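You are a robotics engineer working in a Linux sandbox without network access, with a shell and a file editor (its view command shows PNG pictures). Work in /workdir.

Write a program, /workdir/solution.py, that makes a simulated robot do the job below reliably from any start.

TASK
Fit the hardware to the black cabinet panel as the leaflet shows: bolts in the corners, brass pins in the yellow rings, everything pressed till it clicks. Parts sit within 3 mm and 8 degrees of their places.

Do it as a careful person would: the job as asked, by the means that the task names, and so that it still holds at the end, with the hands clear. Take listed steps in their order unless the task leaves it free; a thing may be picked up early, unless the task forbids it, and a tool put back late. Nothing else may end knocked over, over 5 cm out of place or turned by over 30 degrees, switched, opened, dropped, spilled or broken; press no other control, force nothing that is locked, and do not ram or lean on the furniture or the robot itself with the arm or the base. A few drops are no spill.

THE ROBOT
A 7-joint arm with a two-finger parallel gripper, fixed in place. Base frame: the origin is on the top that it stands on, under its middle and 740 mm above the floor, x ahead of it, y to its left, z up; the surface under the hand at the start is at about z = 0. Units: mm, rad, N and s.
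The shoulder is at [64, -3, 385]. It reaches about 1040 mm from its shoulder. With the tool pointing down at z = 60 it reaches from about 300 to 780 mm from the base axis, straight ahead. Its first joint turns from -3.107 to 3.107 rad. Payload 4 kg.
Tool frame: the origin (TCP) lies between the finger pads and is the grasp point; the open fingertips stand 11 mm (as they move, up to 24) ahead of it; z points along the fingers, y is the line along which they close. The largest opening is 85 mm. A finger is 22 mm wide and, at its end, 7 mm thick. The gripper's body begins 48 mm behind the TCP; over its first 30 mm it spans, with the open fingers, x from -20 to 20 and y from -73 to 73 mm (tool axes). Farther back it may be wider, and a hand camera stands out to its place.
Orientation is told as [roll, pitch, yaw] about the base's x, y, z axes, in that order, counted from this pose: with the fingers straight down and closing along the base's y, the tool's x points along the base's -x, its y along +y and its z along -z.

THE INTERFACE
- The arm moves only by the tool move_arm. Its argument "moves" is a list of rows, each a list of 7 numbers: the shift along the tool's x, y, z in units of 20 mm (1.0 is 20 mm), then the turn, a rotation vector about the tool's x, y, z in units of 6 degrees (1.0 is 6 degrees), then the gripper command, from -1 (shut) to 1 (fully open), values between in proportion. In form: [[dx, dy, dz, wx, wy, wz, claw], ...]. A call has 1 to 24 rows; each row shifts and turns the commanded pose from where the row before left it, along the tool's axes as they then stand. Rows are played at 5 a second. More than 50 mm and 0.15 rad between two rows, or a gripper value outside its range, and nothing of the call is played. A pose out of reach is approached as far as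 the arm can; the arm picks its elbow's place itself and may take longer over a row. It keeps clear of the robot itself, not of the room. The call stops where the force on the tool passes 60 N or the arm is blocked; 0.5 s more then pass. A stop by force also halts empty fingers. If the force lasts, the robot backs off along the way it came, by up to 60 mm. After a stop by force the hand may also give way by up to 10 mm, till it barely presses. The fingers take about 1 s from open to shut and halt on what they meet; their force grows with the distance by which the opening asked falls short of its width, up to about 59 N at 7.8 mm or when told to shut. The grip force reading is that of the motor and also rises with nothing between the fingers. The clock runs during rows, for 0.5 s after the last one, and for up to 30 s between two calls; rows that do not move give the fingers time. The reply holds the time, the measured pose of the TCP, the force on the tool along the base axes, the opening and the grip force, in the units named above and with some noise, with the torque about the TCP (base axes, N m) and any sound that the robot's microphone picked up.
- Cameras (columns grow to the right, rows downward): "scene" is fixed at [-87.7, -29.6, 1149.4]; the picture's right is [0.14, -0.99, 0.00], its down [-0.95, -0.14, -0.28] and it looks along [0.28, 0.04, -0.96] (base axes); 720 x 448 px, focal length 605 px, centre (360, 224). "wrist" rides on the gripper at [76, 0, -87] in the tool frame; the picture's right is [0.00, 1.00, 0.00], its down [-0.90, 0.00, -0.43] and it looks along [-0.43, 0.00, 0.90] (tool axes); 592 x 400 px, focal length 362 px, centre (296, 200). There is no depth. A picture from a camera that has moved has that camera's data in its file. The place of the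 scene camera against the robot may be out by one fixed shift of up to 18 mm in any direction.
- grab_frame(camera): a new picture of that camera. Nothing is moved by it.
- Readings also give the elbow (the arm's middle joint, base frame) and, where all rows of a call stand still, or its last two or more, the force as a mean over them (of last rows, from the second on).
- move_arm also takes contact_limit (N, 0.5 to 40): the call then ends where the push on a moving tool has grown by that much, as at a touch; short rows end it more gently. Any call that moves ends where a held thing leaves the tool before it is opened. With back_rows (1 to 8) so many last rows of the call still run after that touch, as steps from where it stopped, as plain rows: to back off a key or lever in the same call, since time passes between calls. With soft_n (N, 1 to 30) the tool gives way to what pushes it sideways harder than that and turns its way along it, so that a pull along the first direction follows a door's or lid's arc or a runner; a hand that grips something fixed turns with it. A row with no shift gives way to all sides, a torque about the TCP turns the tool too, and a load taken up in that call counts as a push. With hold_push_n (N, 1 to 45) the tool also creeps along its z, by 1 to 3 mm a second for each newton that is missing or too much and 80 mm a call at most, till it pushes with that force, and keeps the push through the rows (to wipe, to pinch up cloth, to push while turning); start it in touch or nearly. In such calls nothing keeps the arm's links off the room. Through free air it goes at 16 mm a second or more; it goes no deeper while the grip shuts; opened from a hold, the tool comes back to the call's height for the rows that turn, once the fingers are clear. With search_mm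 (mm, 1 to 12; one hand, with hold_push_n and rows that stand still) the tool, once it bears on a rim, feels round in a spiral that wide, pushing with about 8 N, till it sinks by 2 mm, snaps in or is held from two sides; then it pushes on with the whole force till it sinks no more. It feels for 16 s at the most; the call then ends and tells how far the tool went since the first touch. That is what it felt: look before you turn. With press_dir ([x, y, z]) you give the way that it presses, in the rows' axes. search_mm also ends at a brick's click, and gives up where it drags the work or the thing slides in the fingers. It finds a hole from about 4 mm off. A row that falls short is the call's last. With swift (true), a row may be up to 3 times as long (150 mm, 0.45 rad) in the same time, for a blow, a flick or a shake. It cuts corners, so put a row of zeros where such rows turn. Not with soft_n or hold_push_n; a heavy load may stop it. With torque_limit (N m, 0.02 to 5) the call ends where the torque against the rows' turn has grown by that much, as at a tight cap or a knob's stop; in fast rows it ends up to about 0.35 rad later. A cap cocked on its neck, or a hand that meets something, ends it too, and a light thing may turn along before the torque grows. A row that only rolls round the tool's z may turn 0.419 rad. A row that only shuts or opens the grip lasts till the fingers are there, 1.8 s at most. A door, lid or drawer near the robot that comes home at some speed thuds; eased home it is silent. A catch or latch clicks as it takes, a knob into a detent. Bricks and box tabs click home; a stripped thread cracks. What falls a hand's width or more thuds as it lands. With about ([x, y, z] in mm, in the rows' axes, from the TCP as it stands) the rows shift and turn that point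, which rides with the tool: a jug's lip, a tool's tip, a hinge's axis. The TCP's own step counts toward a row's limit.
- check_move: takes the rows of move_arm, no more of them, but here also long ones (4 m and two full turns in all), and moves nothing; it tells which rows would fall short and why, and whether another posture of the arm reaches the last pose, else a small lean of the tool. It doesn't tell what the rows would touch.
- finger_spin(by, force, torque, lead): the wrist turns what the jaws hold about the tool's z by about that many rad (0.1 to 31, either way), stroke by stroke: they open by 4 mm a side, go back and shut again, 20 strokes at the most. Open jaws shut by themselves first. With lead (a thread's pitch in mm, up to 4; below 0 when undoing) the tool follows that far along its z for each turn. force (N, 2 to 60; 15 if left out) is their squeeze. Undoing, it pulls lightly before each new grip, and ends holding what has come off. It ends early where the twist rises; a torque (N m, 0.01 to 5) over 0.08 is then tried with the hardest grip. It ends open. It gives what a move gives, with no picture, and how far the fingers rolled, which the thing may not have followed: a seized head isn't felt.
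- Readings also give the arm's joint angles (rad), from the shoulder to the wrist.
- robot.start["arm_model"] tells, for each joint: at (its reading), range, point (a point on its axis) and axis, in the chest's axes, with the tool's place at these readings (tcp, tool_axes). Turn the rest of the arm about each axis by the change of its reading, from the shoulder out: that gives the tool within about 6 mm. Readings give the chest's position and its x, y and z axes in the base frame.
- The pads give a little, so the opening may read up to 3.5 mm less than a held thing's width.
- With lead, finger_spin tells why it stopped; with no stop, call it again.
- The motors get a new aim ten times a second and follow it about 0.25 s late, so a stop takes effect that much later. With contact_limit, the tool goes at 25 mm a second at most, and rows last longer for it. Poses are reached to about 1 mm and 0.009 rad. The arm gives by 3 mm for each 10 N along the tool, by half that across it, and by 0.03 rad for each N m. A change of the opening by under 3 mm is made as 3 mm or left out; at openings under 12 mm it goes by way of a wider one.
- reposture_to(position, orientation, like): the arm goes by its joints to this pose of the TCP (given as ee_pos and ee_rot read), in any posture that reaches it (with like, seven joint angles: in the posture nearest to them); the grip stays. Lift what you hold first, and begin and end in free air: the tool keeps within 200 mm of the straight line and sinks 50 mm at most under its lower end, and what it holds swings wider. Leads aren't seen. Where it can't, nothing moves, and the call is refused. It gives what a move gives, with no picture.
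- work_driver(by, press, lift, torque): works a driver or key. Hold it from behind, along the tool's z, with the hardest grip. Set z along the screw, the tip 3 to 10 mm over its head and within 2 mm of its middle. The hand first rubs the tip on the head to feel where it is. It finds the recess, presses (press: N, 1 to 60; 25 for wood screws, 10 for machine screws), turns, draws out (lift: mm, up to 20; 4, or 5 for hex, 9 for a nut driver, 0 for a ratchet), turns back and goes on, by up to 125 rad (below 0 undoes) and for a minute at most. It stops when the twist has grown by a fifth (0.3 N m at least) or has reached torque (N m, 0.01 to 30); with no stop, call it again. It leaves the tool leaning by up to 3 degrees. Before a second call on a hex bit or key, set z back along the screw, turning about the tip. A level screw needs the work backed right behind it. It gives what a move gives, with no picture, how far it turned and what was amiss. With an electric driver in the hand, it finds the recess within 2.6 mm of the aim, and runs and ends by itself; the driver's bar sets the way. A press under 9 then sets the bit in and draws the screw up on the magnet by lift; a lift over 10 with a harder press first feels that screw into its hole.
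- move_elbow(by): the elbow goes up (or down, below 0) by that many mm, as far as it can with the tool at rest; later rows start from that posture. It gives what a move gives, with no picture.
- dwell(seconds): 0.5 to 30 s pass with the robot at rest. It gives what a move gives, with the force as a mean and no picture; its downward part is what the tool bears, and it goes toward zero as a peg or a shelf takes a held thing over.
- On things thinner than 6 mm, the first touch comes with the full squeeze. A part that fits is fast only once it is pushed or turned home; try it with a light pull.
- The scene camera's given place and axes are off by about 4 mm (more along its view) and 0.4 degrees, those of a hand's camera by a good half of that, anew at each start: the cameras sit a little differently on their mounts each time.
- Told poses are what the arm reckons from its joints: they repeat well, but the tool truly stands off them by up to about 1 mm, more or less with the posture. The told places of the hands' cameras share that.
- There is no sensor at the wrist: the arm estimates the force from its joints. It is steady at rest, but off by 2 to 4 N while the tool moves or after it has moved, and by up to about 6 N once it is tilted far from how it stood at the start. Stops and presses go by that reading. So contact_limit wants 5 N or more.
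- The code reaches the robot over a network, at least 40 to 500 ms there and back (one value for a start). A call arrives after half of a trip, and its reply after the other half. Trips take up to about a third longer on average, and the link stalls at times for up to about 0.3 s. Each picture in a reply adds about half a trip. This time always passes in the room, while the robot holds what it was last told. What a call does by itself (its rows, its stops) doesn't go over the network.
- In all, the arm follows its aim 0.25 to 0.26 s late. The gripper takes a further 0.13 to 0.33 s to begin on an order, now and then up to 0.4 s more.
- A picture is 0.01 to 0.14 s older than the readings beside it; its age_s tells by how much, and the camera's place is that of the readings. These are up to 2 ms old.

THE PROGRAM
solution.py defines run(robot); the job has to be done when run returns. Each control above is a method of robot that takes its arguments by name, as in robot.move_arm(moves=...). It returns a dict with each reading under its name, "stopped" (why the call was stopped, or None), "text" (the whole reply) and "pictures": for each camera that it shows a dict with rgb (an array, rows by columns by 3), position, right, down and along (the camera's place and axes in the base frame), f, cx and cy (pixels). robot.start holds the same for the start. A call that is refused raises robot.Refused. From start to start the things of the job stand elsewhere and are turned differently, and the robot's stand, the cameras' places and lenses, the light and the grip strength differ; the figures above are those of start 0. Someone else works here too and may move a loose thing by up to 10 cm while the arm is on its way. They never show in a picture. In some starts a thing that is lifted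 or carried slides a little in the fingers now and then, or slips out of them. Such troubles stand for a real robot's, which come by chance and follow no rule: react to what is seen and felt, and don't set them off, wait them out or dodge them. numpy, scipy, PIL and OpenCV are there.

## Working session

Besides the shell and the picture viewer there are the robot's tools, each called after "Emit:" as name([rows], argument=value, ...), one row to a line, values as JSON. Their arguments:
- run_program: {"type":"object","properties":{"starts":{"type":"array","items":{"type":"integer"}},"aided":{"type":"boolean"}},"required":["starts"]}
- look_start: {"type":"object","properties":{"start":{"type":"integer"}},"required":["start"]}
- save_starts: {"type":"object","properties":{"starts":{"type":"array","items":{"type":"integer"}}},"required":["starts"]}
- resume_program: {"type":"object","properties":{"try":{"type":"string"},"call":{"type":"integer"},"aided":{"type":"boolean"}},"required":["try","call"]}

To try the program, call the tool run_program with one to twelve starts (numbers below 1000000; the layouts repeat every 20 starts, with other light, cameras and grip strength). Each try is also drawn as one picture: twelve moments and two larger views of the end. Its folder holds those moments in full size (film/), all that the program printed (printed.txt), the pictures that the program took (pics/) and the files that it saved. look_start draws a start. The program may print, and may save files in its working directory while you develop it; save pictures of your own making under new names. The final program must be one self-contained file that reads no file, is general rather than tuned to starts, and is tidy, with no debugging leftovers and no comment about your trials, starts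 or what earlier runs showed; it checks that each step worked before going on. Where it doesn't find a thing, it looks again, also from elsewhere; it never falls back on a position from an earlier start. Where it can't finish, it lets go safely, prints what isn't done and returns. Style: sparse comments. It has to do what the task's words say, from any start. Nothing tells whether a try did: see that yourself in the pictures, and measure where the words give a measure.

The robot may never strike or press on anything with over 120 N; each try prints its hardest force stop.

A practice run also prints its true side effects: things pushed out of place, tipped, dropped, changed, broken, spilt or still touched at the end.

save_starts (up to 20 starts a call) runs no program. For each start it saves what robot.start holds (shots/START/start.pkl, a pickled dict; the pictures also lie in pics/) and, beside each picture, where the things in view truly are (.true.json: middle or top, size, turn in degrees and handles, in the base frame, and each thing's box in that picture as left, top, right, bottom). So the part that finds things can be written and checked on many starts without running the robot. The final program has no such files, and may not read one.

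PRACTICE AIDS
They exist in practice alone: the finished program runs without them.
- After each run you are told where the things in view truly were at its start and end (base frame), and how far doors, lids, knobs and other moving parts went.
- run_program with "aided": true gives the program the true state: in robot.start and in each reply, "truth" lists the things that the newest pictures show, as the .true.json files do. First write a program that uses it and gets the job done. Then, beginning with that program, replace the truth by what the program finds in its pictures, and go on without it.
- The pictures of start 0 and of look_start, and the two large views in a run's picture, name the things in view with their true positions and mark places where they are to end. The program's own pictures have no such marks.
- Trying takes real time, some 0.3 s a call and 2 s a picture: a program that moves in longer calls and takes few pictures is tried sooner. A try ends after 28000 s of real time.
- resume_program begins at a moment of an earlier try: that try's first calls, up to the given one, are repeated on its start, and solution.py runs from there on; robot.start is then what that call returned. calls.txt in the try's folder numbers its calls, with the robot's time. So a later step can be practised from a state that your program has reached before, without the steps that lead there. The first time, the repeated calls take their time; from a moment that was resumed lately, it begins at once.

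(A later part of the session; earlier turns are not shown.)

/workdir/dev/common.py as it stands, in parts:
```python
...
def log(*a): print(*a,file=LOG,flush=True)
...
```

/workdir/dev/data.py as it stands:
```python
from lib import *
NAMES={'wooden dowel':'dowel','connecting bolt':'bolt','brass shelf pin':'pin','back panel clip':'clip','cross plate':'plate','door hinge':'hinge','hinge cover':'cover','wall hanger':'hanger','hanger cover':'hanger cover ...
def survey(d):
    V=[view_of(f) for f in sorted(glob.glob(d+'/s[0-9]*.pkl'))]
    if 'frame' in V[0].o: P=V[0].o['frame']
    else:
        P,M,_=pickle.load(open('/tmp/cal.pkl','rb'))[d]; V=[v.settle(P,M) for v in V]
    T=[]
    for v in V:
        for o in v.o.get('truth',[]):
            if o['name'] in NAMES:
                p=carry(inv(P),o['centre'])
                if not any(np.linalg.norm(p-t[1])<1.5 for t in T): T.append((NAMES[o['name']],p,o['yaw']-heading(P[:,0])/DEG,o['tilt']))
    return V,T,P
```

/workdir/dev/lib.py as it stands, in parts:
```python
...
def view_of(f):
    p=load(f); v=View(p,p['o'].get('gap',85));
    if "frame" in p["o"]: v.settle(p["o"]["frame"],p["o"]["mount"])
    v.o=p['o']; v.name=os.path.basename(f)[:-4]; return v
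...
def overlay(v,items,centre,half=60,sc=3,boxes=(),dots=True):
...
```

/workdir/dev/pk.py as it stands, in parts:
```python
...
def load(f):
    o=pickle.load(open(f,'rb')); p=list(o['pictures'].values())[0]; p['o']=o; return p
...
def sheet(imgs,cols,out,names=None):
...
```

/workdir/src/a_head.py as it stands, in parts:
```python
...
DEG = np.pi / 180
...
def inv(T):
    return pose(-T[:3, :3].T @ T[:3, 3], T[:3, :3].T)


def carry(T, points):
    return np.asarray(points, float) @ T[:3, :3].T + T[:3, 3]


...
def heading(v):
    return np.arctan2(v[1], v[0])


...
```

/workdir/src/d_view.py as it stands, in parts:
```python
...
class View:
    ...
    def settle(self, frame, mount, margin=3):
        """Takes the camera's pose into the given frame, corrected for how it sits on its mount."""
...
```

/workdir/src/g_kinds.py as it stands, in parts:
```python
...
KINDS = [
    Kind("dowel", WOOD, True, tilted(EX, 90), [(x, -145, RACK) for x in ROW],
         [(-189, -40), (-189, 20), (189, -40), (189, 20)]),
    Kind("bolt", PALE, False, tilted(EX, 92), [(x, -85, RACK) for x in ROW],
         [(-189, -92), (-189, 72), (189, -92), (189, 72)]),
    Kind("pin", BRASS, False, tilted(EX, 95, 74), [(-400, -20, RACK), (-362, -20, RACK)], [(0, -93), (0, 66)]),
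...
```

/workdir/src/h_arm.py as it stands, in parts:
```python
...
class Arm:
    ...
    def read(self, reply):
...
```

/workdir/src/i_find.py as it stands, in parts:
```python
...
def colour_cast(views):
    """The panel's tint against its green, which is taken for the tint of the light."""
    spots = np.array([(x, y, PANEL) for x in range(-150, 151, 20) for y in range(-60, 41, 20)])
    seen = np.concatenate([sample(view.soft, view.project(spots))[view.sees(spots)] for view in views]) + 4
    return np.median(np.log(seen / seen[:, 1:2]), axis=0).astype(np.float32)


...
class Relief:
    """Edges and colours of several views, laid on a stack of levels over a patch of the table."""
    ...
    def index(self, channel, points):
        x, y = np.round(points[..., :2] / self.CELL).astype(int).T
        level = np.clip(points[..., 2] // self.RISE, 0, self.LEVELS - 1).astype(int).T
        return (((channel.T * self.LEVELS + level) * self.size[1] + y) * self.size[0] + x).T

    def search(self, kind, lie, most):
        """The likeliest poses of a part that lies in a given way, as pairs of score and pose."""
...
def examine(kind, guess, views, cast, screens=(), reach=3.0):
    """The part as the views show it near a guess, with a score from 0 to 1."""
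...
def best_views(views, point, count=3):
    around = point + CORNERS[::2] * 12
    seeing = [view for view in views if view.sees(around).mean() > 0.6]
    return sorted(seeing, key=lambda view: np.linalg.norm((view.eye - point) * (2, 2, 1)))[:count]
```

Emit:
run_program(starts=[210,211,212,213,214,215,216,217,218,219], aided=true)

```text
start 210: the program ran to its end; ended at 66 s after 49 calls; force stops 0; side effects: none; picture: runs/019_start210/film.png
truly, at the start (base frame, mm): wooden dowel middle [285.0, 272.0, 19.0], turned -55.0 degrees; wooden dowel middle [224.0, 308.0, 19.0], turned -150.0 degrees; wooden dowel middle [388.0, 124.0, 19.0], turned -91.0 degrees; back panel clip middle [310.0, 185.0, 31.0], turned -90.0 degrees; back panel clip middle [310.0, 128.0, 31.0], turned -90.0 degrees; cross plate middle [93.0, -522.0, 10.0], turned -137.0 degrees; cross plate middle [227.0, -601.0, 10.0], turned -35.0 degrees; door hinge middle [301.0, -410.0, 28.0], turned -90.0 degrees; door hinge middle [301.0, -510.0, 28.0], turned -90.0 degrees; hinge cover middle [423.0, -410.0, 32.0], turned -90.0 degrees; hinge cover middle [423.0, -510.0, 32.0], turned -90.0 degrees; wall hanger middle [464.0, 180.0, 29.0], turned -159.0 degrees; hanger cover middle [358.0, 182.0, 25.0], turned -12.0 degrees; hardware leaflet middle [599.0, -148.0, 133.0], turned -89.0 degrees; cabinet panel middle [330.0, -130.0, 24.0], turned -90.0 degrees
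truly, at the end (base frame, mm): wooden dowel middle [285.0, 272.0, 19.0], turned -55.0 degrees; wooden dowel middle [224.0, 308.0, 19.0], turned -150.0 degrees; wooden dowel middle [388.0, 124.0, 19.0], turned -91.0 degrees; back panel clip middle [310.0, 185.0, 31.0], turned -90.0 degrees; back panel clip middle [310.0, 128.0, 31.0], turned -90.0 degrees; cross plate middle [93.0, -522.0, 10.0], turned -137.0 degrees; cross plate middle [227.0, -601.0, 10.0], turned -35.0 degrees; door hinge middle [301.0, -410.0, 28.0], turned -90.0 degrees; door hinge middle [301.0, -510.0, 28.0], turned -90.0 degrees; hinge cover middle [423.0, -410.0, 32.0], turned -90.0 degrees; hinge cover middle [423.0, -510.0, 32.0], turned -90.0 degrees; wall hanger middle [464.0, 180.0, 29.0], turned -159.0 degrees; hanger cover middle [358.0, 182.0, 25.0], turned -12.0 degrees; cabinet panel middle [330.0, -130.0, 24.0], turned -90.0 degrees; hardware kit board middle [305.0, -130.0, 15.0], turned -90.0 degrees; hardware leaflet middle [599.0, -148.0, 133.0], turned -89.0 degrees

start 211: the program ran to its end; ended at 78 s after 52 calls; force stops 0; side effects: none; picture: runs/019_start211/film.png
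truly, at the start (base frame, mm): wooden dowel middle [346.0, 240.0, 19.0], turned -98.0 degrees; wooden dowel middle [126.0, 316.0, 4.0], turned 160.0 degrees; wooden dowel middle [448.0, 103.0, 19.0], turned 55.0 degrees; connecting bolt middle [245.0, 265.0, 39.0], turned -90.0 degrees; connecting bolt middle [245.0, 220.0, 39.0], turned -90.0 degrees; connecting bolt middle [245.0, 175.0, 39.0], turned -90.0 degrees; brass shelf pin middle [179.0, 300.0, 20.0], turned 151.0 degrees; brass shelf pin middle [348.0, 197.0, 20.0], turned -64.0 degrees; back panel clip middle [310.0, 128.0, 31.0], turned -90.0 degrees; cross plate middle [185.0, -410.0, 27.0], turned -90.0 degrees; cross plate middle [131.0, -480.0, 10.0], turned 90.0 degrees; door hinge middle [301.0, -410.0, 28.0], turned -90.0 degrees; door hinge middle [251.0, -562.0, 20.0], turned -46.0 degrees; hinge cover middle [423.0, -410.0, 32.0], turned -90.0 degrees; hinge cover middle [423.0, -510.0, 32.0], turned -90.0 degrees; wall hanger middle [435.0, 207.0, 29.0], turned -96.0 degrees
truly, at the end (base frame, mm): wooden dowel middle [346.0, 240.0, 19.0], turned -98.0 degrees; wooden dowel middle [126.0, 316.0, 4.0], turned 160.0 degrees; wooden dowel middle [448.0, 103.0, 19.0], turned 55.0 degrees; connecting bolt middle [245.0, 265.0, 39.0], turned -90.0 degrees; connecting bolt middle [245.0, 220.0, 39.0], turned -90.0 degrees; connecting bolt middle [245.0, 175.0, 39.0], turned -90.0 degrees; brass shelf pin middle [179.0, 300.0, 20.0], turned 151.0 degrees; brass shelf pin middle [348.0, 197.0, 20.0], turned -64.0 degrees; back panel clip middle [353.0, 95.0, 22.0], turned 86.0 degrees; back panel clip middle [310.0, 128.0, 31.0], turned -90.0 degrees; cross plate middle [185.0, -410.0,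 27.0], turned -90.0 degrees; cross plate middle [131.0, -480.0, 10.0], turned 90.0 degrees; door hinge middle [301.0, -410.0, 28.0], turned -90.0 degrees; door hinge middle [251.0, -562.0, 20.0], turned -46.0 degrees; hinge cover middle [423.0, -410.0, 32.0], turned -90.0 degrees; hinge cover middle [423.0, -510.0, 32.0], turned -90.0 degrees

start 212: the program ran to its end; ended at 85 s after 51 calls; force stops 0; side effects: none; picture: runs/019_start212/film.png
truly, at the start (base frame, mm): wooden dowel middle [346.0, 125.0, 19.0], turned -82.0 degrees; connecting bolt middle [245.0, 265.0, 39.0], turned -90.0 degrees; connecting bolt middle [245.0, 220.0, 39.0], turned -90.0 degrees; connecting bolt middle [245.0, 175.0, 39.0], turned -90.0 degrees; connecting bolt middle [245.0, 130.0, 39.0], turned -90.0 degrees; back panel clip middle [310.0, 185.0, 31.0], turned -90.0 degrees; back panel clip middle [310.0, 128.0, 31.0], turned -90.0 degrees; cross plate middle [185.0, -410.0, 27.0], turned -90.0 degrees; cross plate middle [144.0, -505.0, 25.0], turned -73.0 degrees; door hinge middle [301.0, -410.0, 28.0], turned -90.0 degrees; door hinge middle [305.0, -557.0, 26.0], turned -107.0 degrees; hinge cover middle [423.0, -410.0, 32.0], turned -90.0 degrees; hinge cover middle [423.0, -510.0, 32.0], turned -90.0 degrees; wall hanger middle [469.0, 286.0, 29.0], turned -40.0 degrees; hanger cover middle [405.0, 150.0, 25.0], turned -90.0 degrees; cabinet panel middle [330.0, -130.0, 24.0], turned -90.0 degrees
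truly, at the end (base frame, mm): wooden dowel middle [346.0, 125.0, 19.0], turned -82.0 degrees; connecting bolt middle [245.0, 265.0, 39.0], turned -90.0 degrees; connecting bolt middle [245.0, 220.0, 39.0], turned -90.0 degrees; connecting bolt middle [245.0, 175.0, 39.0], turned -90.0 degrees; connecting bolt middle [245.0, 130.0, 39.0], turned -90.0 degrees; back panel clip middle [310.0, 185.0, 31.0], turned -90.0 degrees; back panel clip middle [310.0, 128.0, 31.0], turned -90.0 degrees; cross plate middle [185.0, -410.0, 27.0], turned -90.0 degrees; cross plate middle [144.0, -505.0, 25.0], turned -73.0 degrees; door hinge middle [301.0, -410.0, 28.0], turned -90.0 degrees; door hinge middle [305.0, -557.0, 26.0], turned -107.0 degrees; hinge cover middle [423.0, -410.0, 32.0], turned -90.0 degrees; hinge cover middle [423.0, -510.0, 32.0], turned -90.0 degrees; wall hanger middle [469.0, 286.0, 29.0], turned -40.0 degrees; hanger cover middle [405.0, 150.0, 25.0], turned -90.0 degrees; cabinet panel middle [330.0, -130.0, 24.0], turned -90.0 degrees

start 213: the program ran to its end; ended at 94 s after 50 calls; force stops 0; side effects: none; picture: runs/019_start213/film.png
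truly, at the start (base frame, mm): wooden dowel middle [328.0, 467.0, 19.0], turned 8.0 degrees; wooden dowel middle [516.0, 419.0, 4.0], turned 171.0 degrees; connecting bolt middle [245.0, 465.0, 39.0], turned -90.0 degrees; connecting bolt middle [245.0, 420.0, 39.0], turned -90.0 degrees; connecting bolt middle [245.0, 375.0, 39.0], turned -90.0 degrees; connecting bolt middle [245.0, 330.0, 39.0], turned -90.0 degrees; back panel clip middle [310.0, 385.0, 31.0], turned -90.0 degrees; back panel clip middle [374.0, 295.0, 22.0], turned -170.0 degrees; cross plate middle [264.0, -406.0, 10.0], turned -65.0 degrees; cross plate middle [162.0, -395.0, 10.0], turned 169.0 degrees; door hinge middle [301.0, -210.0, 28.0], turned -90.0 degrees; door hinge middle [301.0, -310.0, 28.0], turned -90.0 degrees; hinge cover middle [423.0, -210.0, 32.0], turned -90.0 degrees; hinge cover middle [423.0, -310.0, 32.0], turned -90.0 degrees; wall hanger middle [402.0, 484.0, 29.0], turned -136.0 degrees; hanger cover middle [405.0, 350.0, 25.0], turned -90.0 degrees
truly, at the end (base frame, mm): wooden dowel middle [328.0, 467.0, 19.0], turned 8.0 degrees; wooden dowel middle [516.0, 419.0, 4.0], turned 171.0 degrees; connecting bolt middle [245.0, 465.0, 39.0], turned -90.0 degrees; connecting bolt middle [245.0, 420.0, 39.0], turned -90.0 degrees; connecting bolt middle [245.0, 375.0, 39.0], turned -90.0 degrees; connecting bolt middle [245.0, 330.0, 39.0], turned -90.0 degrees; back panel clip middle [310.0, 385.0, 31.0], turned -90.0 degrees; back panel clip middle [374.0, 295.0, 22.0], turned -170.0 degrees; cross plate middle [264.0, -406.0, 10.0], turned -65.0 degrees; cross plate middle [162.0, -395.0, 10.0], turned 169.0 degrees; door hinge middle [301.0, -210.0,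 28.0], turned -90.0 degrees; door hinge middle [301.0, -310.0, 28.0], turned -90.0 degrees; hinge cover middle [423.0, -210.0, 32.0], turned -90.0 degrees; hinge cover middle [423.0, -310.0, 32.0], turned -90.0 degrees; wall hanger middle [402.0, 484.0, 29.0], turned -136.0 degrees; hanger cover middle [405.0, 350.0, 25.0], turned -90.0 degrees

start 214: the program ran to its end; ended at 62 s after 48 calls; force stops 0; side effects: none; picture: runs/019_start214/film.png
truly, at the start (base frame, mm): wooden dowel middle [346.0, 526.0, 19.0], turned 60.0 degrees; wooden dowel middle [248.0, 600.0, 19.0], turned 13.0 degrees; brass shelf pin middle [383.0, 523.0, 20.0], turned -20.0 degrees; brass shelf pin middle [455.0, 481.0, 20.0], turned 48.0 degrees; back panel clip middle [310.0, 485.0, 31.0], turned -90.0 degrees; back panel clip middle [347.0, 449.0, 22.0], turned -92.0 degrees; door hinge middle [301.0, -110.0, 28.0], turned -90.0 degrees; door hinge middle [318.0, -279.0, 19.0], turned 1.0 degrees; hinge cover middle [423.0, -110.0, 32.0], turned -90.0 degrees; hinge cover middle [423.0, -210.0, 32.0], turned -90.0 degrees; wall hanger middle [432.0, 580.0, 29.0], turned 79.0 degrees; hanger cover middle [405.0, 450.0, 25.0], turned -90.0 degrees; cabinet panel middle [330.0, 170.0, 24.0], turned -90.0 degrees; hardware kit board middle [305.0, 170.0, 15.0], turned -90.0 degrees; hardware leaflet middle [613.0, 72.0, 133.0], turned -90.0 degrees
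truly, at the end (base frame, mm): wooden dowel middle [346.0, 526.0, 19.0], turned 60.0 degrees; wooden dowel middle [248.0, 600.0, 19.0], turned 13.0 degrees; back panel clip middle [310.0, 485.0, 31.0], turned -90.0 degrees; back panel clip middle [347.0, 449.0, 22.0], turned -92.0 degrees; door hinge middle [301.0, -110.0, 28.0], turned -90.0 degrees; door hinge middle [318.0, -279.0, 19.0], turned 1.0 degrees; hinge cover middle [423.0, -110.0, 32.0], turned -90.0 degrees; hinge cover middle [423.0, -210.0, 32.0], turned -90.0 degrees; wall hanger middle [432.0, 580.0, 29.0], turned 79.0 degrees; hanger cover middle [405.0, 450.0, 25.0], turned -90.0 degrees; cabinet panel middle [330.0, 170.0, 24.0], turned -90.0 degrees; hardware kit board middle [305.0, 170.0, 15.0], turned -90.0 degrees; hardware leaflet middle [613.0, 72.0, 133.0], turned -90.0 degrees

start 215: the program ran to its end; ended at 77 s after 50 calls; force stops 0; side effects: none; picture: runs/019_start215/film.png
truly, at the start (base frame, mm): wooden dowel middle [273.0, 573.0, 19.0], turned -47.0 degrees; wooden dowel middle [449.0, 501.0, 19.0], turned 59.0 degrees; wooden dowel middle [428.0, 407.0, 19.0], turned -11.0 degrees; brass shelf pin middle [411.0, 519.0, 20.0], turned -21.0 degrees; back panel clip middle [310.0, 485.0, 31.0], turned -90.0 degrees; back panel clip middle [353.0, 434.0, 22.0], turned -69.0 degrees; door hinge middle [301.0, -110.0, 28.0], turned -90.0 degrees; door hinge middle [301.0, -210.0, 28.0], turned -90.0 degrees; hinge cover middle [423.0, -110.0, 32.0], turned -90.0 degrees; hinge cover middle [423.0, -210.0, 32.0], turned -90.0 degrees; wall hanger middle [519.0, 576.0, 18.0], turned -134.0 degrees; hanger cover middle [405.0, 450.0, 25.0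], turned -90.0 degrees; hardware leaflet middle [592.0, 171.0, 133.0], turned -91.0 degrees; cabinet panel middle [330.0, 170.0, 24.0], turned -90.0 degrees; hardware kit board middle [305.0, 170.0, 15.0], turned -90.0 degrees
truly, at the end (base frame, mm): wooden dowel middle [273.0, 573.0, 19.0], turned -47.0 degrees; back panel clip middle [310.0, 485.0, 31.0], turned -90.0 degrees; back panel clip middle [353.0, 434.0, 22.0], turned -69.0 degrees; cross plate middle [193.0, -275.0, 17.0], turned 114.0 degrees; door hinge middle [301.0, -110.0, 28.0], turned -90.0 degrees; door hinge middle [301.0, -210.0, 28.0], turned -90.0 degrees; hinge cover middle [423.0, -110.0, 32.0], turned -90.0 degrees; hinge cover middle [423.0, -210.0, 32.0], turned -90.0 degrees; wall hanger middle [519.0, 576.0, 18.0], turned -134.0 degrees; hanger cover middle [405.0, 450.0, 25.0], turned -90.0 degrees; cabinet panel middle [330.0, 170.0, 24.0], turned -90.0 degrees; hardware kit board middle [305.0, 170.0, 15.0], turned -90.0 degrees; hardware leaflet middle [592.0, 171.0, 133.0], turned -91.0 degrees

start 216: the program ran to its end; ended at 80 s after 49 calls; force stops 0; side effects: none; picture: runs/019_start216/film.png
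truly, at the start (base frame, mm): wooden dowel middle [283.0, 264.0, 19.0], turned -52.0 degrees; wooden dowel middle [350.0, 166.0, 19.0], turned 23.0 degrees; wooden dowel middle [391.0, 100.0, 19.0], turned -3.0 degrees; connecting bolt middle [245.0, 220.0, 39.0], turned -90.0 degrees; connecting bolt middle [245.0, 175.0, 39.0], turned -90.0 degrees; connecting bolt middle [245.0, 130.0, 39.0], turned -90.0 degrees; brass shelf pin middle [397.0, 232.0, 20.0], turned 127.0 degrees; back panel clip middle [310.0, 185.0, 31.0], turned -90.0 degrees; back panel clip middle [310.0, 128.0, 31.0], turned -90.0 degrees; cross plate middle [107.0, -519.0, 10.0], turned -133.0 degrees; cross plate middle [280.0, -602.0, 10.0], turned -40.0 degrees; door hinge middle [301.0, -410.0, 28.0], turned -90.0 degrees; door hinge middle [301.0, -510.0, 28.0], turned -90.0 degrees; hinge cover middle [423.0, -410.0, 32.0], turned -90.0 degrees; hinge cover middle [423.0, -510.0, 32.0], turned -90.0 degrees; wall hanger middle [495.0, 203.0, 14.0], turned -3.0 degrees
truly, at the end (base frame, mm): connecting bolt middle [245.0, 220.0, 39.0], turned -90.0 degrees; connecting bolt middle [245.0, 175.0, 39.0], turned -90.0 degrees; connecting bolt middle [245.0, 130.0, 39.0], turned -90.0 degrees; back panel clip middle [310.0, 185.0, 31.0], turned -90.0 degrees; back panel clip middle [310.0, 128.0, 31.0], turned -90.0 degrees; cross plate middle [107.0, -519.0, 10.0], turned -133.0 degrees; cross plate middle [280.0, -602.0, 10.0], turned -40.0 degrees; door hinge middle [301.0, -410.0, 28.0], turned -90.0 degrees; door hinge middle [301.0, -510.0, 28.0], turned -90.0 degrees; hinge cover middle [423.0, -410.0, 32.0], turned -90.0 degrees; hinge cover middle [423.0, -510.0, 32.0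], turned -90.0 degrees; wall hanger middle [495.0, 203.0, 14.0], turned -3.0 degrees; hanger cover middle [405.0, 150.0, 25.0], turned -90.0 degrees; cabinet panel middle [330.0, -130.0, 24.0], turned -90.0 degrees; hardware kit board middle [305.0, -130.0, 15.0], turned -90.0 degrees; hardware leaflet middle [612.0, -96.0, 133.0], turned -90.0 degrees

start 217: the program ran to its end; ended at 86 s after 50 calls; force stops 0; side effects: none; picture: runs/019_start217/film.png
truly, at the start (base frame, mm): brass shelf pin middle [436.0, 297.0, 20.0], turned 5.0 degrees; back panel clip middle [310.0, 185.0, 31.0], turned -90.0 degrees; back panel clip middle [343.0, 98.0, 22.0], turned 106.0 degrees; cross plate middle [95.0, -514.0, 10.0], turned 71.0 degrees; cross plate middle [156.0, -540.0, 25.0], turned -71.0 degrees; door hinge middle [301.0, -410.0, 28.0], turned -90.0 degrees; door hinge middle [321.0, -606.0, 11.0], turned -70.0 degrees; hinge cover middle [423.0, -410.0, 32.0], turned -90.0 degrees; hinge cover middle [423.0, -510.0, 32.0], turned -90.0 degrees; wall hanger middle [237.0, 303.0, 29.0], turned 88.0 degrees; hanger cover middle [405.0, 150.0, 25.0], turned -90.0 degrees; hardware leaflet middle [608.0, -151.0, 133.0], turned -91.0 degrees; cabinet panel middle [330.0, -130.0, 24.0], turned -90.0 degrees
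truly, at the end (base frame, mm): back panel clip middle [310.0, 185.0, 31.0], turned -90.0 degrees; back panel clip middle [343.0, 98.0, 22.0], turned 106.0 degrees; cross plate middle [95.0, -514.0, 10.0], turned 71.0 degrees; cross plate middle [156.0, -540.0, 25.0], turned -71.0 degrees; door hinge middle [301.0, -410.0, 28.0], turned -90.0 degrees; door hinge middle [321.0, -606.0, 11.0], turned -70.0 degrees; hinge cover middle [423.0, -410.0, 32.0], turned -90.0 degrees; hinge cover middle [423.0, -510.0, 32.0], turned -90.0 degrees; wall hanger middle [237.0, 303.0, 29.0], turned 88.0 degrees; hanger cover middle [405.0, 150.0, 25.0], turned -90.0 degrees; cabinet panel middle [330.0, -130.0, 24.0], turned -90.0 degrees; hardware kit board middle [305.0, -130.0, 15.0], turned -90.0 degrees; hardware leaflet middle [608.0, -151.0, 133.0], turned -91.0 degrees

start 218: the program ran to its end; ended at 80 s after 52 calls; force stops 0; side effects: none; picture: runs/019_start218/film.png
truly, at the start (base frame, mm): wooden dowel middle [373.0, 576.0, 19.0], turned 74.0 degrees; wooden dowel middle [354.0, 519.0, 19.0], turned -80.0 degrees; wooden dowel middle [378.0, 390.0, 19.0], turned 20.0 degrees; back panel clip middle [310.0, 485.0, 31.0], turned -90.0 degrees; back panel clip middle [342.0, 432.0, 22.0], turned -23.0 degrees; cross plate middle [294.0, -292.0, 10.0], turned 25.0 degrees; cross plate middle [191.0, -182.0, 25.0], turned 161.0 degrees; door hinge middle [307.0, -165.0, 26.0], turned -92.0 degrees; hinge cover middle [423.0, -110.0, 32.0], turned -90.0 degrees; hinge cover middle [423.0, -210.0, 32.0], turned -90.0 degrees; wall hanger middle [237.0, 606.0, 29.0], turned 89.0 degrees; hanger cover middle [405.0, 450.0, 25.0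], turned -90.0 degrees; hardware leaflet middle [599.0, 131.0, 133.0], turned -90.0 degrees; cabinet panel middle [330.0, 170.0, 24.0], turned -90.0 degrees; hardware kit board middle [305.0, 170.0, 15.0], turned -90.0 degrees
truly, at the end (base frame, mm): wooden dowel middle [373.0, 576.0, 19.0], turned 74.0 degrees; wooden dowel middle [354.0, 519.0, 19.0], turned -80.0 degrees; wooden dowel middle [378.0, 390.0, 19.0], turned 20.0 degrees; back panel clip middle [310.0, 485.0, 31.0], turned -90.0 degrees; back panel clip middle [342.0, 432.0, 22.0], turned -23.0 degrees; cross plate middle [294.0, -292.0, 10.0], turned 25.0 degrees; cross plate middle [191.0, -182.0, 25.0], turned 161.0 degrees; door hinge middle [94.0, -224.0, 11.0], turned -22.0 degrees; door hinge middle [307.0, -165.0, 26.0], turned -92.0 degrees; hinge cover middle [423.0, -110.0, 32.0], turned -90.0 degrees; hinge cover middle [423.0, -210.0, 32.0], turned -90.0 degrees; wall hanger middle [237.0, 606.0, 29.0], turned 89.0 degrees; hanger cover middle [405.0, 450.0, 25.0], turned -90.0 degrees; cabinet panel middle [330.0, 170.0, 24.0], turned -90.0 degrees; hardware kit board middle [305.0, 170.0, 15.0], turned -90.0 degrees; hardware leaflet middle [599.0, 131.0, 133.0], turned -90.0 degrees

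start 219: the program ran to its end; ended at 78 s after 49 calls; force stops 0; side effects: none; picture: runs/019_start219/film.png
truly, at the start (base frame, mm): wooden dowel middle [447.0, 400.0, 19.0], turned 0.0 degrees; wooden dowel middle [319.0, 448.0, 19.0], turned 41.0 degrees; wooden dowel middle [345.0, 323.0, 19.0], turned -16.0 degrees; connecting bolt middle [245.0, 415.0, 39.0], turned -90.0 degrees; connecting bolt middle [245.0, 370.0, 39.0], turned -90.0 degrees; connecting bolt middle [245.0, 325.0, 39.0], turned -90.0 degrees; connecting bolt middle [245.0, 280.0, 39.0], turned -90.0 degrees; brass shelf pin middle [462.0, 257.0, 20.0], turned 26.0 degrees; brass shelf pin middle [468.0, 369.0, 20.0], turned 58.0 degrees; back panel clip middle [310.0, 335.0, 31.0], turned -90.0 degrees; back panel clip middle [390.0, 247.0, 22.0], turned 116.0 degrees; door hinge middle [301.0, -260.0, 28.0], turned -90.0 degrees; door hinge middle [311.0, -426.0, 21.0], turned 164.0 degrees; hinge cover middle [423.0, -260.0, 32.0], turned -90.0 degrees; hinge cover middle [423.0, -360.0, 32.0], turned -90.0 degrees; wall hanger middle [485.0, 444.0, 18.0], turned -81.0 degrees
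truly, at the end (base frame, mm): wooden dowel middle [447.0, 400.0, 19.0], turned 0.0 degrees; wooden dowel middle [319.0, 448.0, 19.0], turned 41.0 degrees; wooden dowel middle [345.0, 323.0, 19.0], turned -16.0 degrees; connecting bolt middle [245.0, 415.0, 39.0], turned -90.0 degrees; connecting bolt middle [245.0, 370.0, 39.0], turned -90.0 degrees; connecting bolt middle [245.0, 325.0, 39.0], turned -90.0 degrees; connecting bolt middle [245.0, 280.0, 39.0], turned -90.0 degrees; brass shelf pin middle [462.0, 257.0, 20.0], turned 26.0 degrees; brass shelf pin middle [468.0, 369.0, 20.0], turned 58.0 degrees; back panel clip middle [310.0, 335.0, 31.0], turned -90.0 degrees; back panel clip middle [390.0, 247.0, 22.0], turned 116.0 degrees; door hinge middle [301.0, -260.0, 28.0], turned -90.0 degrees; door hinge middle [311.0, -426.0, 21.0], turned 164.0 degrees; hinge cover middle [423.0, -260.0, 32.0], turned -90.0 degrees; hinge cover middle [423.0, -360.0, 32.0], turned -90.0 degrees; wall hanger middle [485.0, 444.0, 18.0], turned -81.0 degrees
```

```bash
cd /workdir; df -h . | tail -1; du -sh runs; sed -i "s/'hinge cover':'cover'/'hinge cover':'hinge cover'/" dev/data.py
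cat > dev/t_list.py <<'E'
from data import *
ALL={}
for d in sorted(glob.glob('/workdir/runs/01[89]_*')):
    O=[pickle.load(open(f,'rb')) for f in sorted(glob.glob(d+'/[cs][0-9]*.pkl'))]
    P=O[-1]['frame']; T=[]; leaf=None
    for o in O:
        for t in o.get('truth',[]):
            if 'leaflet' in t['name']: leaf=carry(inv(P),t['centre'])
            if t['name'] in NAMES:
                p=carry(inv(P),t['centre'])
                if not any(np.linalg.norm(p-u[1])<1.5 for u in T): T.append((NAMES[t['name']],p,t['yaw']-heading(P[:,0])/DEG,t['tilt']))
    ALL[d]=T
    K={k.name:k for k in KINDS}
    loose=[x for x in T if not any(np.linalg.norm(carry(h,K[x[0]].shape.middle)-x[1])<3 for h in K[x[0]].homes)]
    loose.sort(key=lambda x:list(K).index(x[0]))
    l=open(d+'/log.txt').read().split('\n'); fr=[x for x in l if x.startswith('frame')][0]
    print(d[-3:],len(T),'views',l[-2],'leaf',leaf.round()[:2],fr.split('leaflet')[1].replace('  ',' '),sum('!' in x for x in l))
    print('    ',' '.join('%s(%d,%d,%d)t%d'%(x[0][:2] if x[0]!='hanger cover' else 'hc',*x[1].round(),x[3]) for x in loose if not(x[0] in('dowel',) and x[3]==90 and x[1][2]<20)))
pickle.dump(ALL,open('/workdir/dev/truth.pkl','wb'))
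E
python3 dev/t_list.py
```

```text
/dev/vda        252G  2.6G   79G   4% /
1.2G	runsTraceback (most recent call last):
  File "/workdir/dev/t_list.py", line 17, in <module>
    print(d[-3:],len(T),'views',l[-2],'leaf',leaf.round()[:2],fr.split('leaflet')[1].replace('  ',' '),sum('!' in x for x in l))
                                             ^^^^^^^^^^
AttributeError: 'NoneType' object has no attribute 'round'
```

```bash
cd /workdir; sed -i 's/leaf=None/leaf=np.zeros(3)/' dev/t_list.py; python3 dev/t_list.py
```

```text
200 18 views 16 leaf [0. 0.]  [104.  290.87 115.02] [214. 47. 151.] 0
     pi(-403,19,20)t94 pi(-336,68,20)t94 cl(-244,15,22)t90 pl(338,-162,25)t31 hi(310,-59,26)t5 hi(476,-41,11)t5
201 20 views 16 leaf [0. 0.]  [ 52.27 287.8 115.02] [214. 47. 151.] 0
     pi(-432,-62,20)t96 pi(-282,164,5)t94 cl(-248,18,22)t90 pl(356,-195,17)t46 hi(465,-172,11)t5 hi(450,-22,19)t7 ha(-368,110,29)t0
202 20 views 16 leaf [-84. 277.]  [-83.73 287.8 115.02] [214. 47. 151.] 0
     pi(-295,159,5)t94 pi(-463,-137,5)t94 cl(-233,32,22)t90 pl(461,-188,10)t0 pl(374,-198,17)t47 hi(317,-7,26)t5 hi(446,-42,21)t17 ha(-415,133,29)t0
203 20 views 16 leaf [ 53. 261.]  [ 52.  275.87 115.02] [214. 47. 151.] 0
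     pi(-250,133,20)t94 pi(-405,-211,5)t94 cl(-231,9,22)t90 pl(411,-236,10)t0 hi(416,-58,26)t5 ha(-394,118,29)t0
204 20 views 16 leaf [ 16. 267.]  [ 12.55 278.61 115.02] [214. 47. 151.] 0
     pi(-436,-92,20)t94 pi(-457,-139,5)t94 cl(-239,39,22)t90 pl(476,-34,10)t0 pl(454,-155,18)t30 ha(-404,64,30)t5
205 19 views 16 leaf [0. 0.]  [-16.  290.87 115.02] [214. 47. 151.] 0
     pi(-348,53,20)t94 pi(-279,129,20)t94 cl(-303,19,22)t90 pl(393,-185,25)t0 hi(277,-67,26)t5 hi(441,-54,20)t8 ha(-429,85,29)t0
206 20 views 16 leaf [0. 0.]  [ 47.73 278.8 115.02] [214. 47. 151.] 0
     pi(-433,15,20)t94 pi(-398,20,20)t94 pl(399,-207,10)t31 hi(390,-85,26)t5 ha(-443,102,29)t0
207 20 views 16 leaf [  9. 279.]  [ 12.27 290.8 115.02] [214. 47. 151.] 0
     pi(-409,10,20)t94 pi(-466,-186,5)t94 cl(-249,11,22)t90 pl(349,-60,25)t0 pl(368,-231,10)t0 hi(456,-79,21)t17 ha(-297,138,29)t0
208 20 views 16 leaf [-14. 268.]  [-16.27 281.8 115.02] [214. 47. 151.] 0
     pi(-381,42,26)t30 pi(-419,-103,20)t94 cl(-318,11,22)t90 cl(-250,13,22)t90 pl(456,-23,21)t90 hi(310,-47,26)t5 hi(468,-159,11)t5 ha(-400,129,32)t30
209 20 views 16 leaf [0. 0.]  [ 80.  272.87 115.02] [214. 47. 151.] 0
     pi(-345,67,20)t94 pi(-427,36,20)t94 cl(-313,20,22)t90 pl(456,-150,10)t31 pl(376,-198,17)t46 hi(356,-57,26)t5 ha(-434,158,18)t90
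210 20 views 16 leaf [ 18. 270.]  [ 16.27 281.8 115.02] [214. 47. 151.] 0
     pi(-384,24,20)t94 pi(-430,-62,20)t94 pl(392,-236,10)t0 pl(471,-102,10)t0 ha(-310,134,29)t0 hc(-312,28,25)t0
211 20 views 16 leaf [0. 0.]  [ 56.  290.87 115.02] [214. 47. 151.] 0
     pi(-429,-150,20)t94 pi(-326,19,20)t94 cl(-224,24,22)t90 pl(350,-199,10)t31 hi(433,-79,20)t4 ha(-336,106,29)t0
212 20 views 16 leaf [100. 266.]  [ 96.27 275.8 115.02] [214. 47. 151.] 0
     pi(-404,61,20)t94 pi(-403,-175,20)t94 pl(376,-185,25)t0 hi(427,-24,26)t5 ha(-416,139,29)t0
213 20 views 16 leaf [0. 0.]  [ -7.73 272.8 115.02] [214. 47. 151.] 0
     pi(-289,135,20)t98 pi(-371,149,5)t94 cl(-225,44,22)t90 pl(476,-66,10)t0 pl(465,-168,10)t0 ha(-414,72,29)t36
214 20 views 16 leaf [ 99. 283.]  [ 96.  293.87 115.02] [214. 47. 151.] 0
     pi(-353,54,20)t94 pi(-311,126,20)t94 cl(-279,18,22)t90 pl(439,-227,10)t0 pl(468,-132,10)t0 hi(449,-13,19)t7 ha(-410,103,29)t0
215 20 views 16 leaf [ -1. 262.]  [ 0.  275.87 115.02] [214. 47. 151.] 0
     pi(-349,81,20)t94 pi(-459,-114,5)t94 cl(-264,23,22)t90 pl(410,-195,17)t48 pl(445,-137,17)t46 ha(-406,189,18)t90
216 20 views 16 leaf [-35. 283.]  [-36.  290.87 115.02] [214. 47. 151.] 0
     pi(-362,67,20)t94 pi(-461,-51,5)t94 pl(389,-222,10)t0 pl(472,-49,10)t0 ha(-333,165,14)t36
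217 20 views 16 leaf [ 20. 278.]  [ 16.  287.87 115.02] [214. 47. 151.] 0
     pi(-332,58,20)t94 pi(-428,106,20)t94 cl(-228,13,22)t90 pl(384,-234,10)t0 pl(410,-173,25)t31 hi(476,-8,11)t5 ha(-433,-93,29)t0
218 20 views 16 leaf [ 39. 270.]  [ 44.  278.87 115.02] [214. 47. 151.] 0
     pi(-330,123,20)t94 pi(-422,132,20)t94 cl(-262,12,22)t90 pl(462,-34,10)t31 pl(353,-138,25)t32 hi(395,-234,11)t5 hi(335,-22,26)t5 ha(-435,-94,29)t0
219 19 views 16 leaf [0. 0.]  [ 23.73 281.8 115.02] [214. 47. 151.] 0
     pi(-238,132,20)t94 pi(-350,138,20)t94 cl(-228,60,22)t90 pl(441,-112,17)t51 pl(419,-228,10)t0 hi(445,-20,21)t17 ha(-425,155,18)t24
```

```bash
cd /workdir; cat > dev/t_search.py <<'E'
from data import *
TR=pickle.load(open('/workdir/dev/truth.pkl','rb'))
for d in sys.argv[1:]:
    d=glob.glob('/workdir/runs/01[89]_start'+d)[0]
    V,_,P=survey(d); T=TR[d]; t=time.time(); V0=[view_of(f) for f in sorted(glob.glob(d+'/c[0-9]*.pkl'))]
    V0=[v.settle(P,V[0].o['mount']) for v in V0]; cast=colour_cast(V0)
    R=Relief(V,cast,(-560,-280),(540,230)); t1=time.time(); line=d[-3:]
    for kind in KINDS:
        t1=time.time()
        mid=lambda M:carry(M,kind.shape.middle)
        tr=[x for x in T if x[0]==kind.name]
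        if all(any(np.linalg.norm(mid(h)-x[1])<3 for h in kind.homes) for x in tr): continue
        F=sorted([(s,n,M) for n,lie in enumerate(kind.lies) for s,M in R.search(kind,lie,20)],key=lambda f:-f[0])
        F=[f for f in F if not(mid(f[2])[1]>160 and abs(mid(f[2])[0])<230)][:30]
        hit=lambda M,r=7:[i for i,x in enumerate(tr) if np.linalg.norm((mid(M)-x[1])[:2])<r]
        near=lambda M:any(np.linalg.norm((mid(M)-x[1])[:2])<{'hinge':55,'hanger':50}.get(x[0],22) for x in T)
        G=[]
        for s,n,M in F:
            vs=best_views(V,mid(M))
            if vs: p=examine(kind,M,vs,cast); G.append((p.score,s,p.T))
        G.sort(key=lambda g:-g[0]); out=[]
        for i,x in enumerate(tr):
            if any(np.linalg.norm(mid(h)-x[1])<3 for h in kind.homes): continue
            r=[(k,f) for k,f in enumerate(G) if i in hit(f[2])]
            if r:
                e=np.linalg.norm(mid(r[0][1][2])-x[1]); ti=np.arccos(r[0][1][2][2,2])/DEG; n=sum(not near(f[2]) for f in G[:r[0][0]])
                out.append('%.2f'%r[0][1][0]+('#%d'%n if n else '')+(' e%.1f'%e if e>1.5 else '')+(' t%.0f/%d'%(ti,x[3]) if min(abs(ti-x[3]),abs(180-ti-x[3]) if kind.name=='dowel' else 99)>4 else '')+',')
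            else: out.append('MISS%s'%x[1].round())
        false=[(round(f[0],2),mid(f[2]).round().astype(int).tolist()[:2]) for f in G if not near(f[2])][:1]
        line+=' | '+kind.name+' '+' '.join(out)+''.join(' F%.2f%s'%(a,b) for a,b in false if a>0.35)
    print(line,'%.0fs'%(time.time()-t),flush=True)
E
export OMP_NUM_THREADS=1; (python3 dev/t_search.py 200 201 202 203 204 205 206 207 208 209 > /tmp/o1 &  python3 dev/t_search.py 210 211 212 213 214 215 216 217 218 219 > /tmp/o2; wait); cat /tmp/o1 /tmp/o2
```

```text
200 | dowel 0.54#3, 0.67, 0.70, F0.62[-51, 136] | pin 0.64, 0.62, | clip MISS[-244.   15.   22.] F0.41[307, 204] | plate 0.53, F0.43[304, 209] | hinge 0.55, 0.65, F0.37[-65, 119] 10s
201 | dowel 0.66, 0.64, F0.58[-41, 136] | pin 0.51, 0.38 t74/94, | clip 0.63, F0.44[252, 185] | plate MISS[ 356. -195.   17.] F0.40[-39, 111] | hinge 0.62, 0.62 e2.3, F0.38[-87, 120] | hanger 0.63, 11s
202 | dowel 0.57 e1.6, 0.57, F0.53[-38, -171] | pin 0.38 t74/94, 0.51 e1.6, | clip 0.76 e1.9, F0.48[-286, 227] | plate 0.57 e3.2, MISS[ 374. -198.   17.] F0.41[-280, 198] | hinge 0.58 e2.5, 0.49 e2.8, | hanger 0.62, 11s
203 | dowel 0.67, 0.62, 0.65, F0.52[-15, -172] | pin 0.60, 0.65, | clip 0.72, F0.52[239, 169] | plate 0.65, F0.48[205, 161] | hinge 0.64, | hanger 0.75, 11s
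204 | dowel 0.73, 0.74, 0.70, 0.78, F0.59[102, 136] | pin 0.51, 0.53 t74/94, | clip 0.78, | plate 0.67, 0.37#3 e3.5 t12/30, F0.41[-38, 110] | hanger 0.70, 10s
205 | dowel 0.76, 0.76, 0.73, F0.56[-14, -172] | pin 0.59, 0.58, | clip 0.75, F0.43[115, 125] | plate 0.67 e1.9, F0.41[101, 81] | hinge 0.58, 0.62, | hanger 0.77, 12s
206 | dowel 0.63#1, 0.61#1, 0.50#7, F0.65[-41, 135] | pin 0.55, MISS[-398.   20.   20.] | plate 0.61, | hinge 0.65, | hanger 0.72, 10s
207 | dowel 0.65#1, 0.58#4, 0.70, 0.65, F0.65[156, 136] | pin 0.37 e3.0 t74/94, 0.64, | clip 0.77, | plate 0.52 e1.8, 0.65 e2.2, | hinge 0.58, F0.39[-87, 120] | hanger 0.72 e1.9, 11s
208 | dowel 0.60#7, MISS[-427.  -70.   19.] F0.63[100, 136] | pin MISS[-381.   42.   26.] 0.39, | clip 0.68, 0.68, | plate 0.57, F0.41[167, 160] | hinge 0.57, 0.66, | hanger 0.17#1 e13.3 t11/30, 11s
209 | dowel 0.60, 0.63, 0.67, 0.65, F0.52[-14, -172] | pin 0.51, 0.41, | clip 0.67, F0.48[277, 170] | plate 0.56, MISS[ 376. -198.   17.] F0.42[238, 162] | hinge 0.56, | hanger 0.57, 10s
210 | dowel 0.80, 0.72, 0.73, F0.63[-16, -172] | pin 0.62, 0.54, | plate 0.65, 0.66, | hanger 0.75, | hanger cover 0.82, 10s
211 | dowel 0.82, 0.85, 0.81, F0.64[-100, 135] | pin 0.70, 0.69, | clip 0.77, | plate 0.51 e1.6, | hinge 0.72, | hanger 0.78, 11s
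212 | dowel 0.63#1, 0.57#2, 0.58#2, F0.63[-16, -172] | pin 0.38, 0.47 t74/94, | plate 0.66, F0.37[236, 175] | hinge 0.69, | hanger 0.69, 10s
213 | dowel 0.48#13, 0.78, F0.68[54, 136] | pin 0.65, 0.54, | clip 0.77, | plate 0.66, 0.65, | hanger 0.77, 10s
214 | dowel 0.72, 0.57, F0.55[46, 135] | pin 0.63, 0.50, | clip 0.73, F0.42[297, 198] | plate 0.67 e1.8, 0.65, F0.38[254, 187] | hinge 0.58 e2.6 t170/7, F0.40[-98, 120] | hanger 0.67, 11s
215 | dowel 0.70, 0.55, 0.68, 0.78, F0.50[-38, -173] | pin 0.63, 0.56, | clip 0.77, | plate MISS[ 410. -195.   17.] 0.17#1 e6.7 t26/46, | hanger 0.66, 10s
216 | dowel 0.72, 0.70, 0.69, F0.61[-16, -172] | pin 0.50, 0.50 t74/94, | plate 0.66, 0.65, | hanger 0.62, 9s
217 | dowel 0.73, F0.63[-43, 136] | pin 0.59, 0.60, | clip 0.73, | plate 0.66, 0.63, | hinge 0.68, | hanger 0.73, 11s
218 | dowel 0.69, 0.75, 0.74, F0.55[-45, 135] | pin 0.49, 0.58, | clip 0.72, | plate 0.64, 0.67 e1.5, | hinge 0.57 e1.5, 0.55, | hanger 0.77, 11s
219 | dowel 0.57#1, MISS[-429.  -11.   19.] 0.47#14, F0.57[157, 136] | pin 0.53 e1.6, 0.50, | clip 0.71, | plate MISS[ 441. -112.   17.] 0.61 e2.3, | hinge 0.58, | hanger 0.68 e2.0, 11s
```

```bash
cd /workdir; cat > dev/t_crop.py <<'E'
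from data import *
I=[];N=[]
for a in sys.argv[1:]:
    d,x,y,z=a.split(','); d=glob.glob('/workdir/runs/01[89]_start'+d)[0]; V,_,P=survey(d); p=np.array([x,y,z],float)
    for v in best_views(V,p,2): I.append(overlay(v,[],p,55,2.2)); N.append(a)
sheet(I,6,'/tmp/a.png',N)
E
python3 dev/t_crop.py 201,356,-195,17 202,374,-198,17 215,410,-195,17 215,445,-137,17 219,441,-112,17 204,454,-155,18 208,-381,42,26 208,-400,129,32 200,-244,15,22 206,-398,20,20 208,-427,-70,19 219,-429,-11,19
```

```text
(no output)
```

View /tmp/a.png

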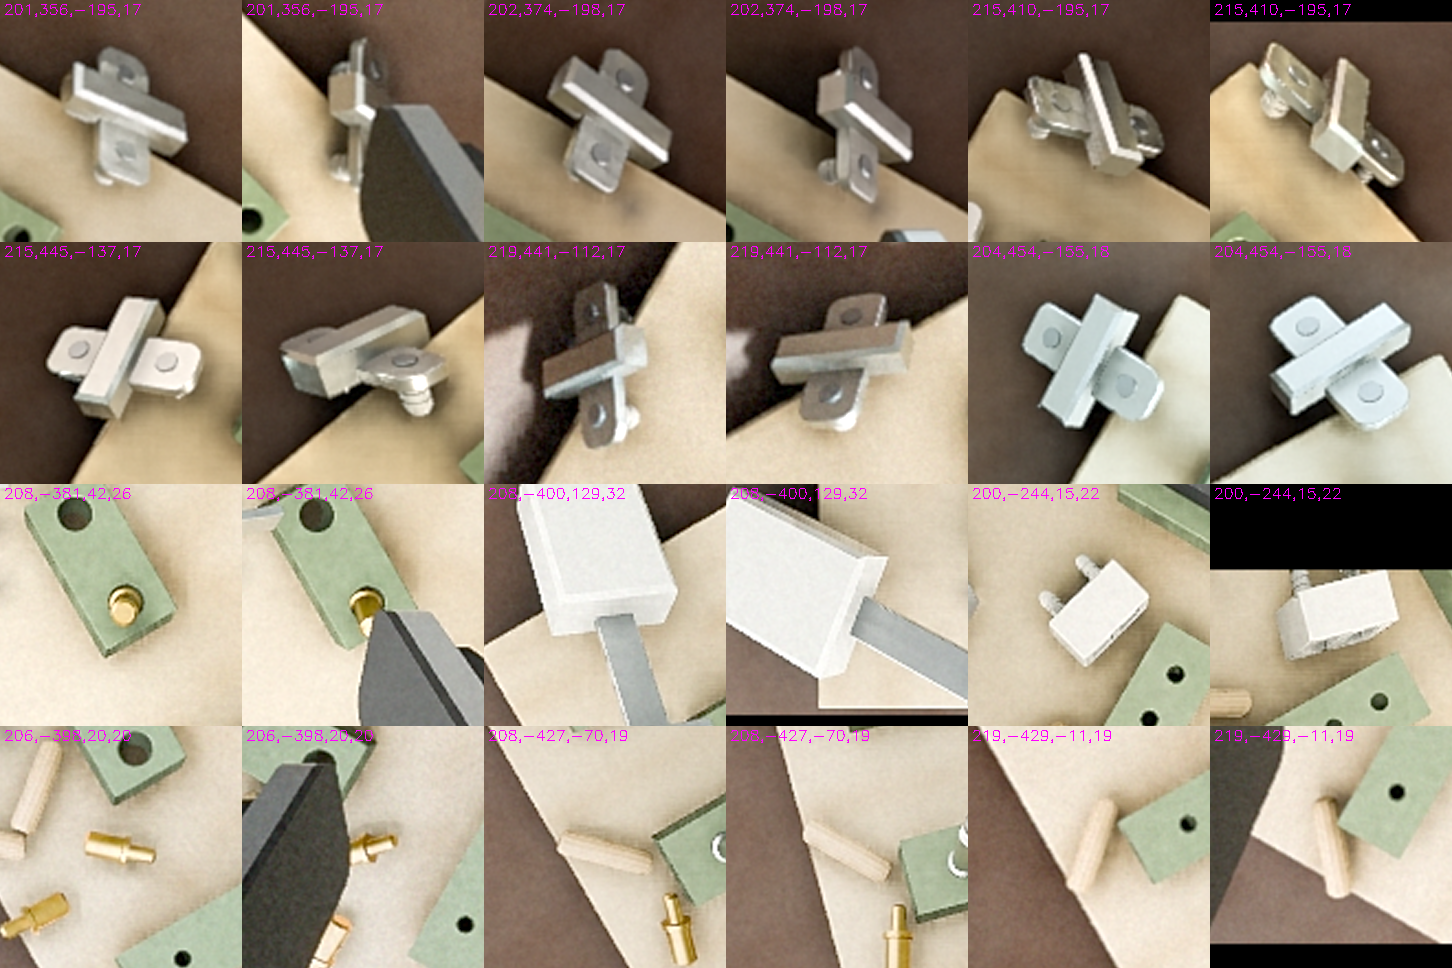

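```bash
cd /workdir; python3 dev/t_crop.py 210,-16,-172,19 202,-38,-171,19 213,54,136,19 206,-41,135,19 200,307,204,5 203,239,169,5
```

```text
(no output)
```

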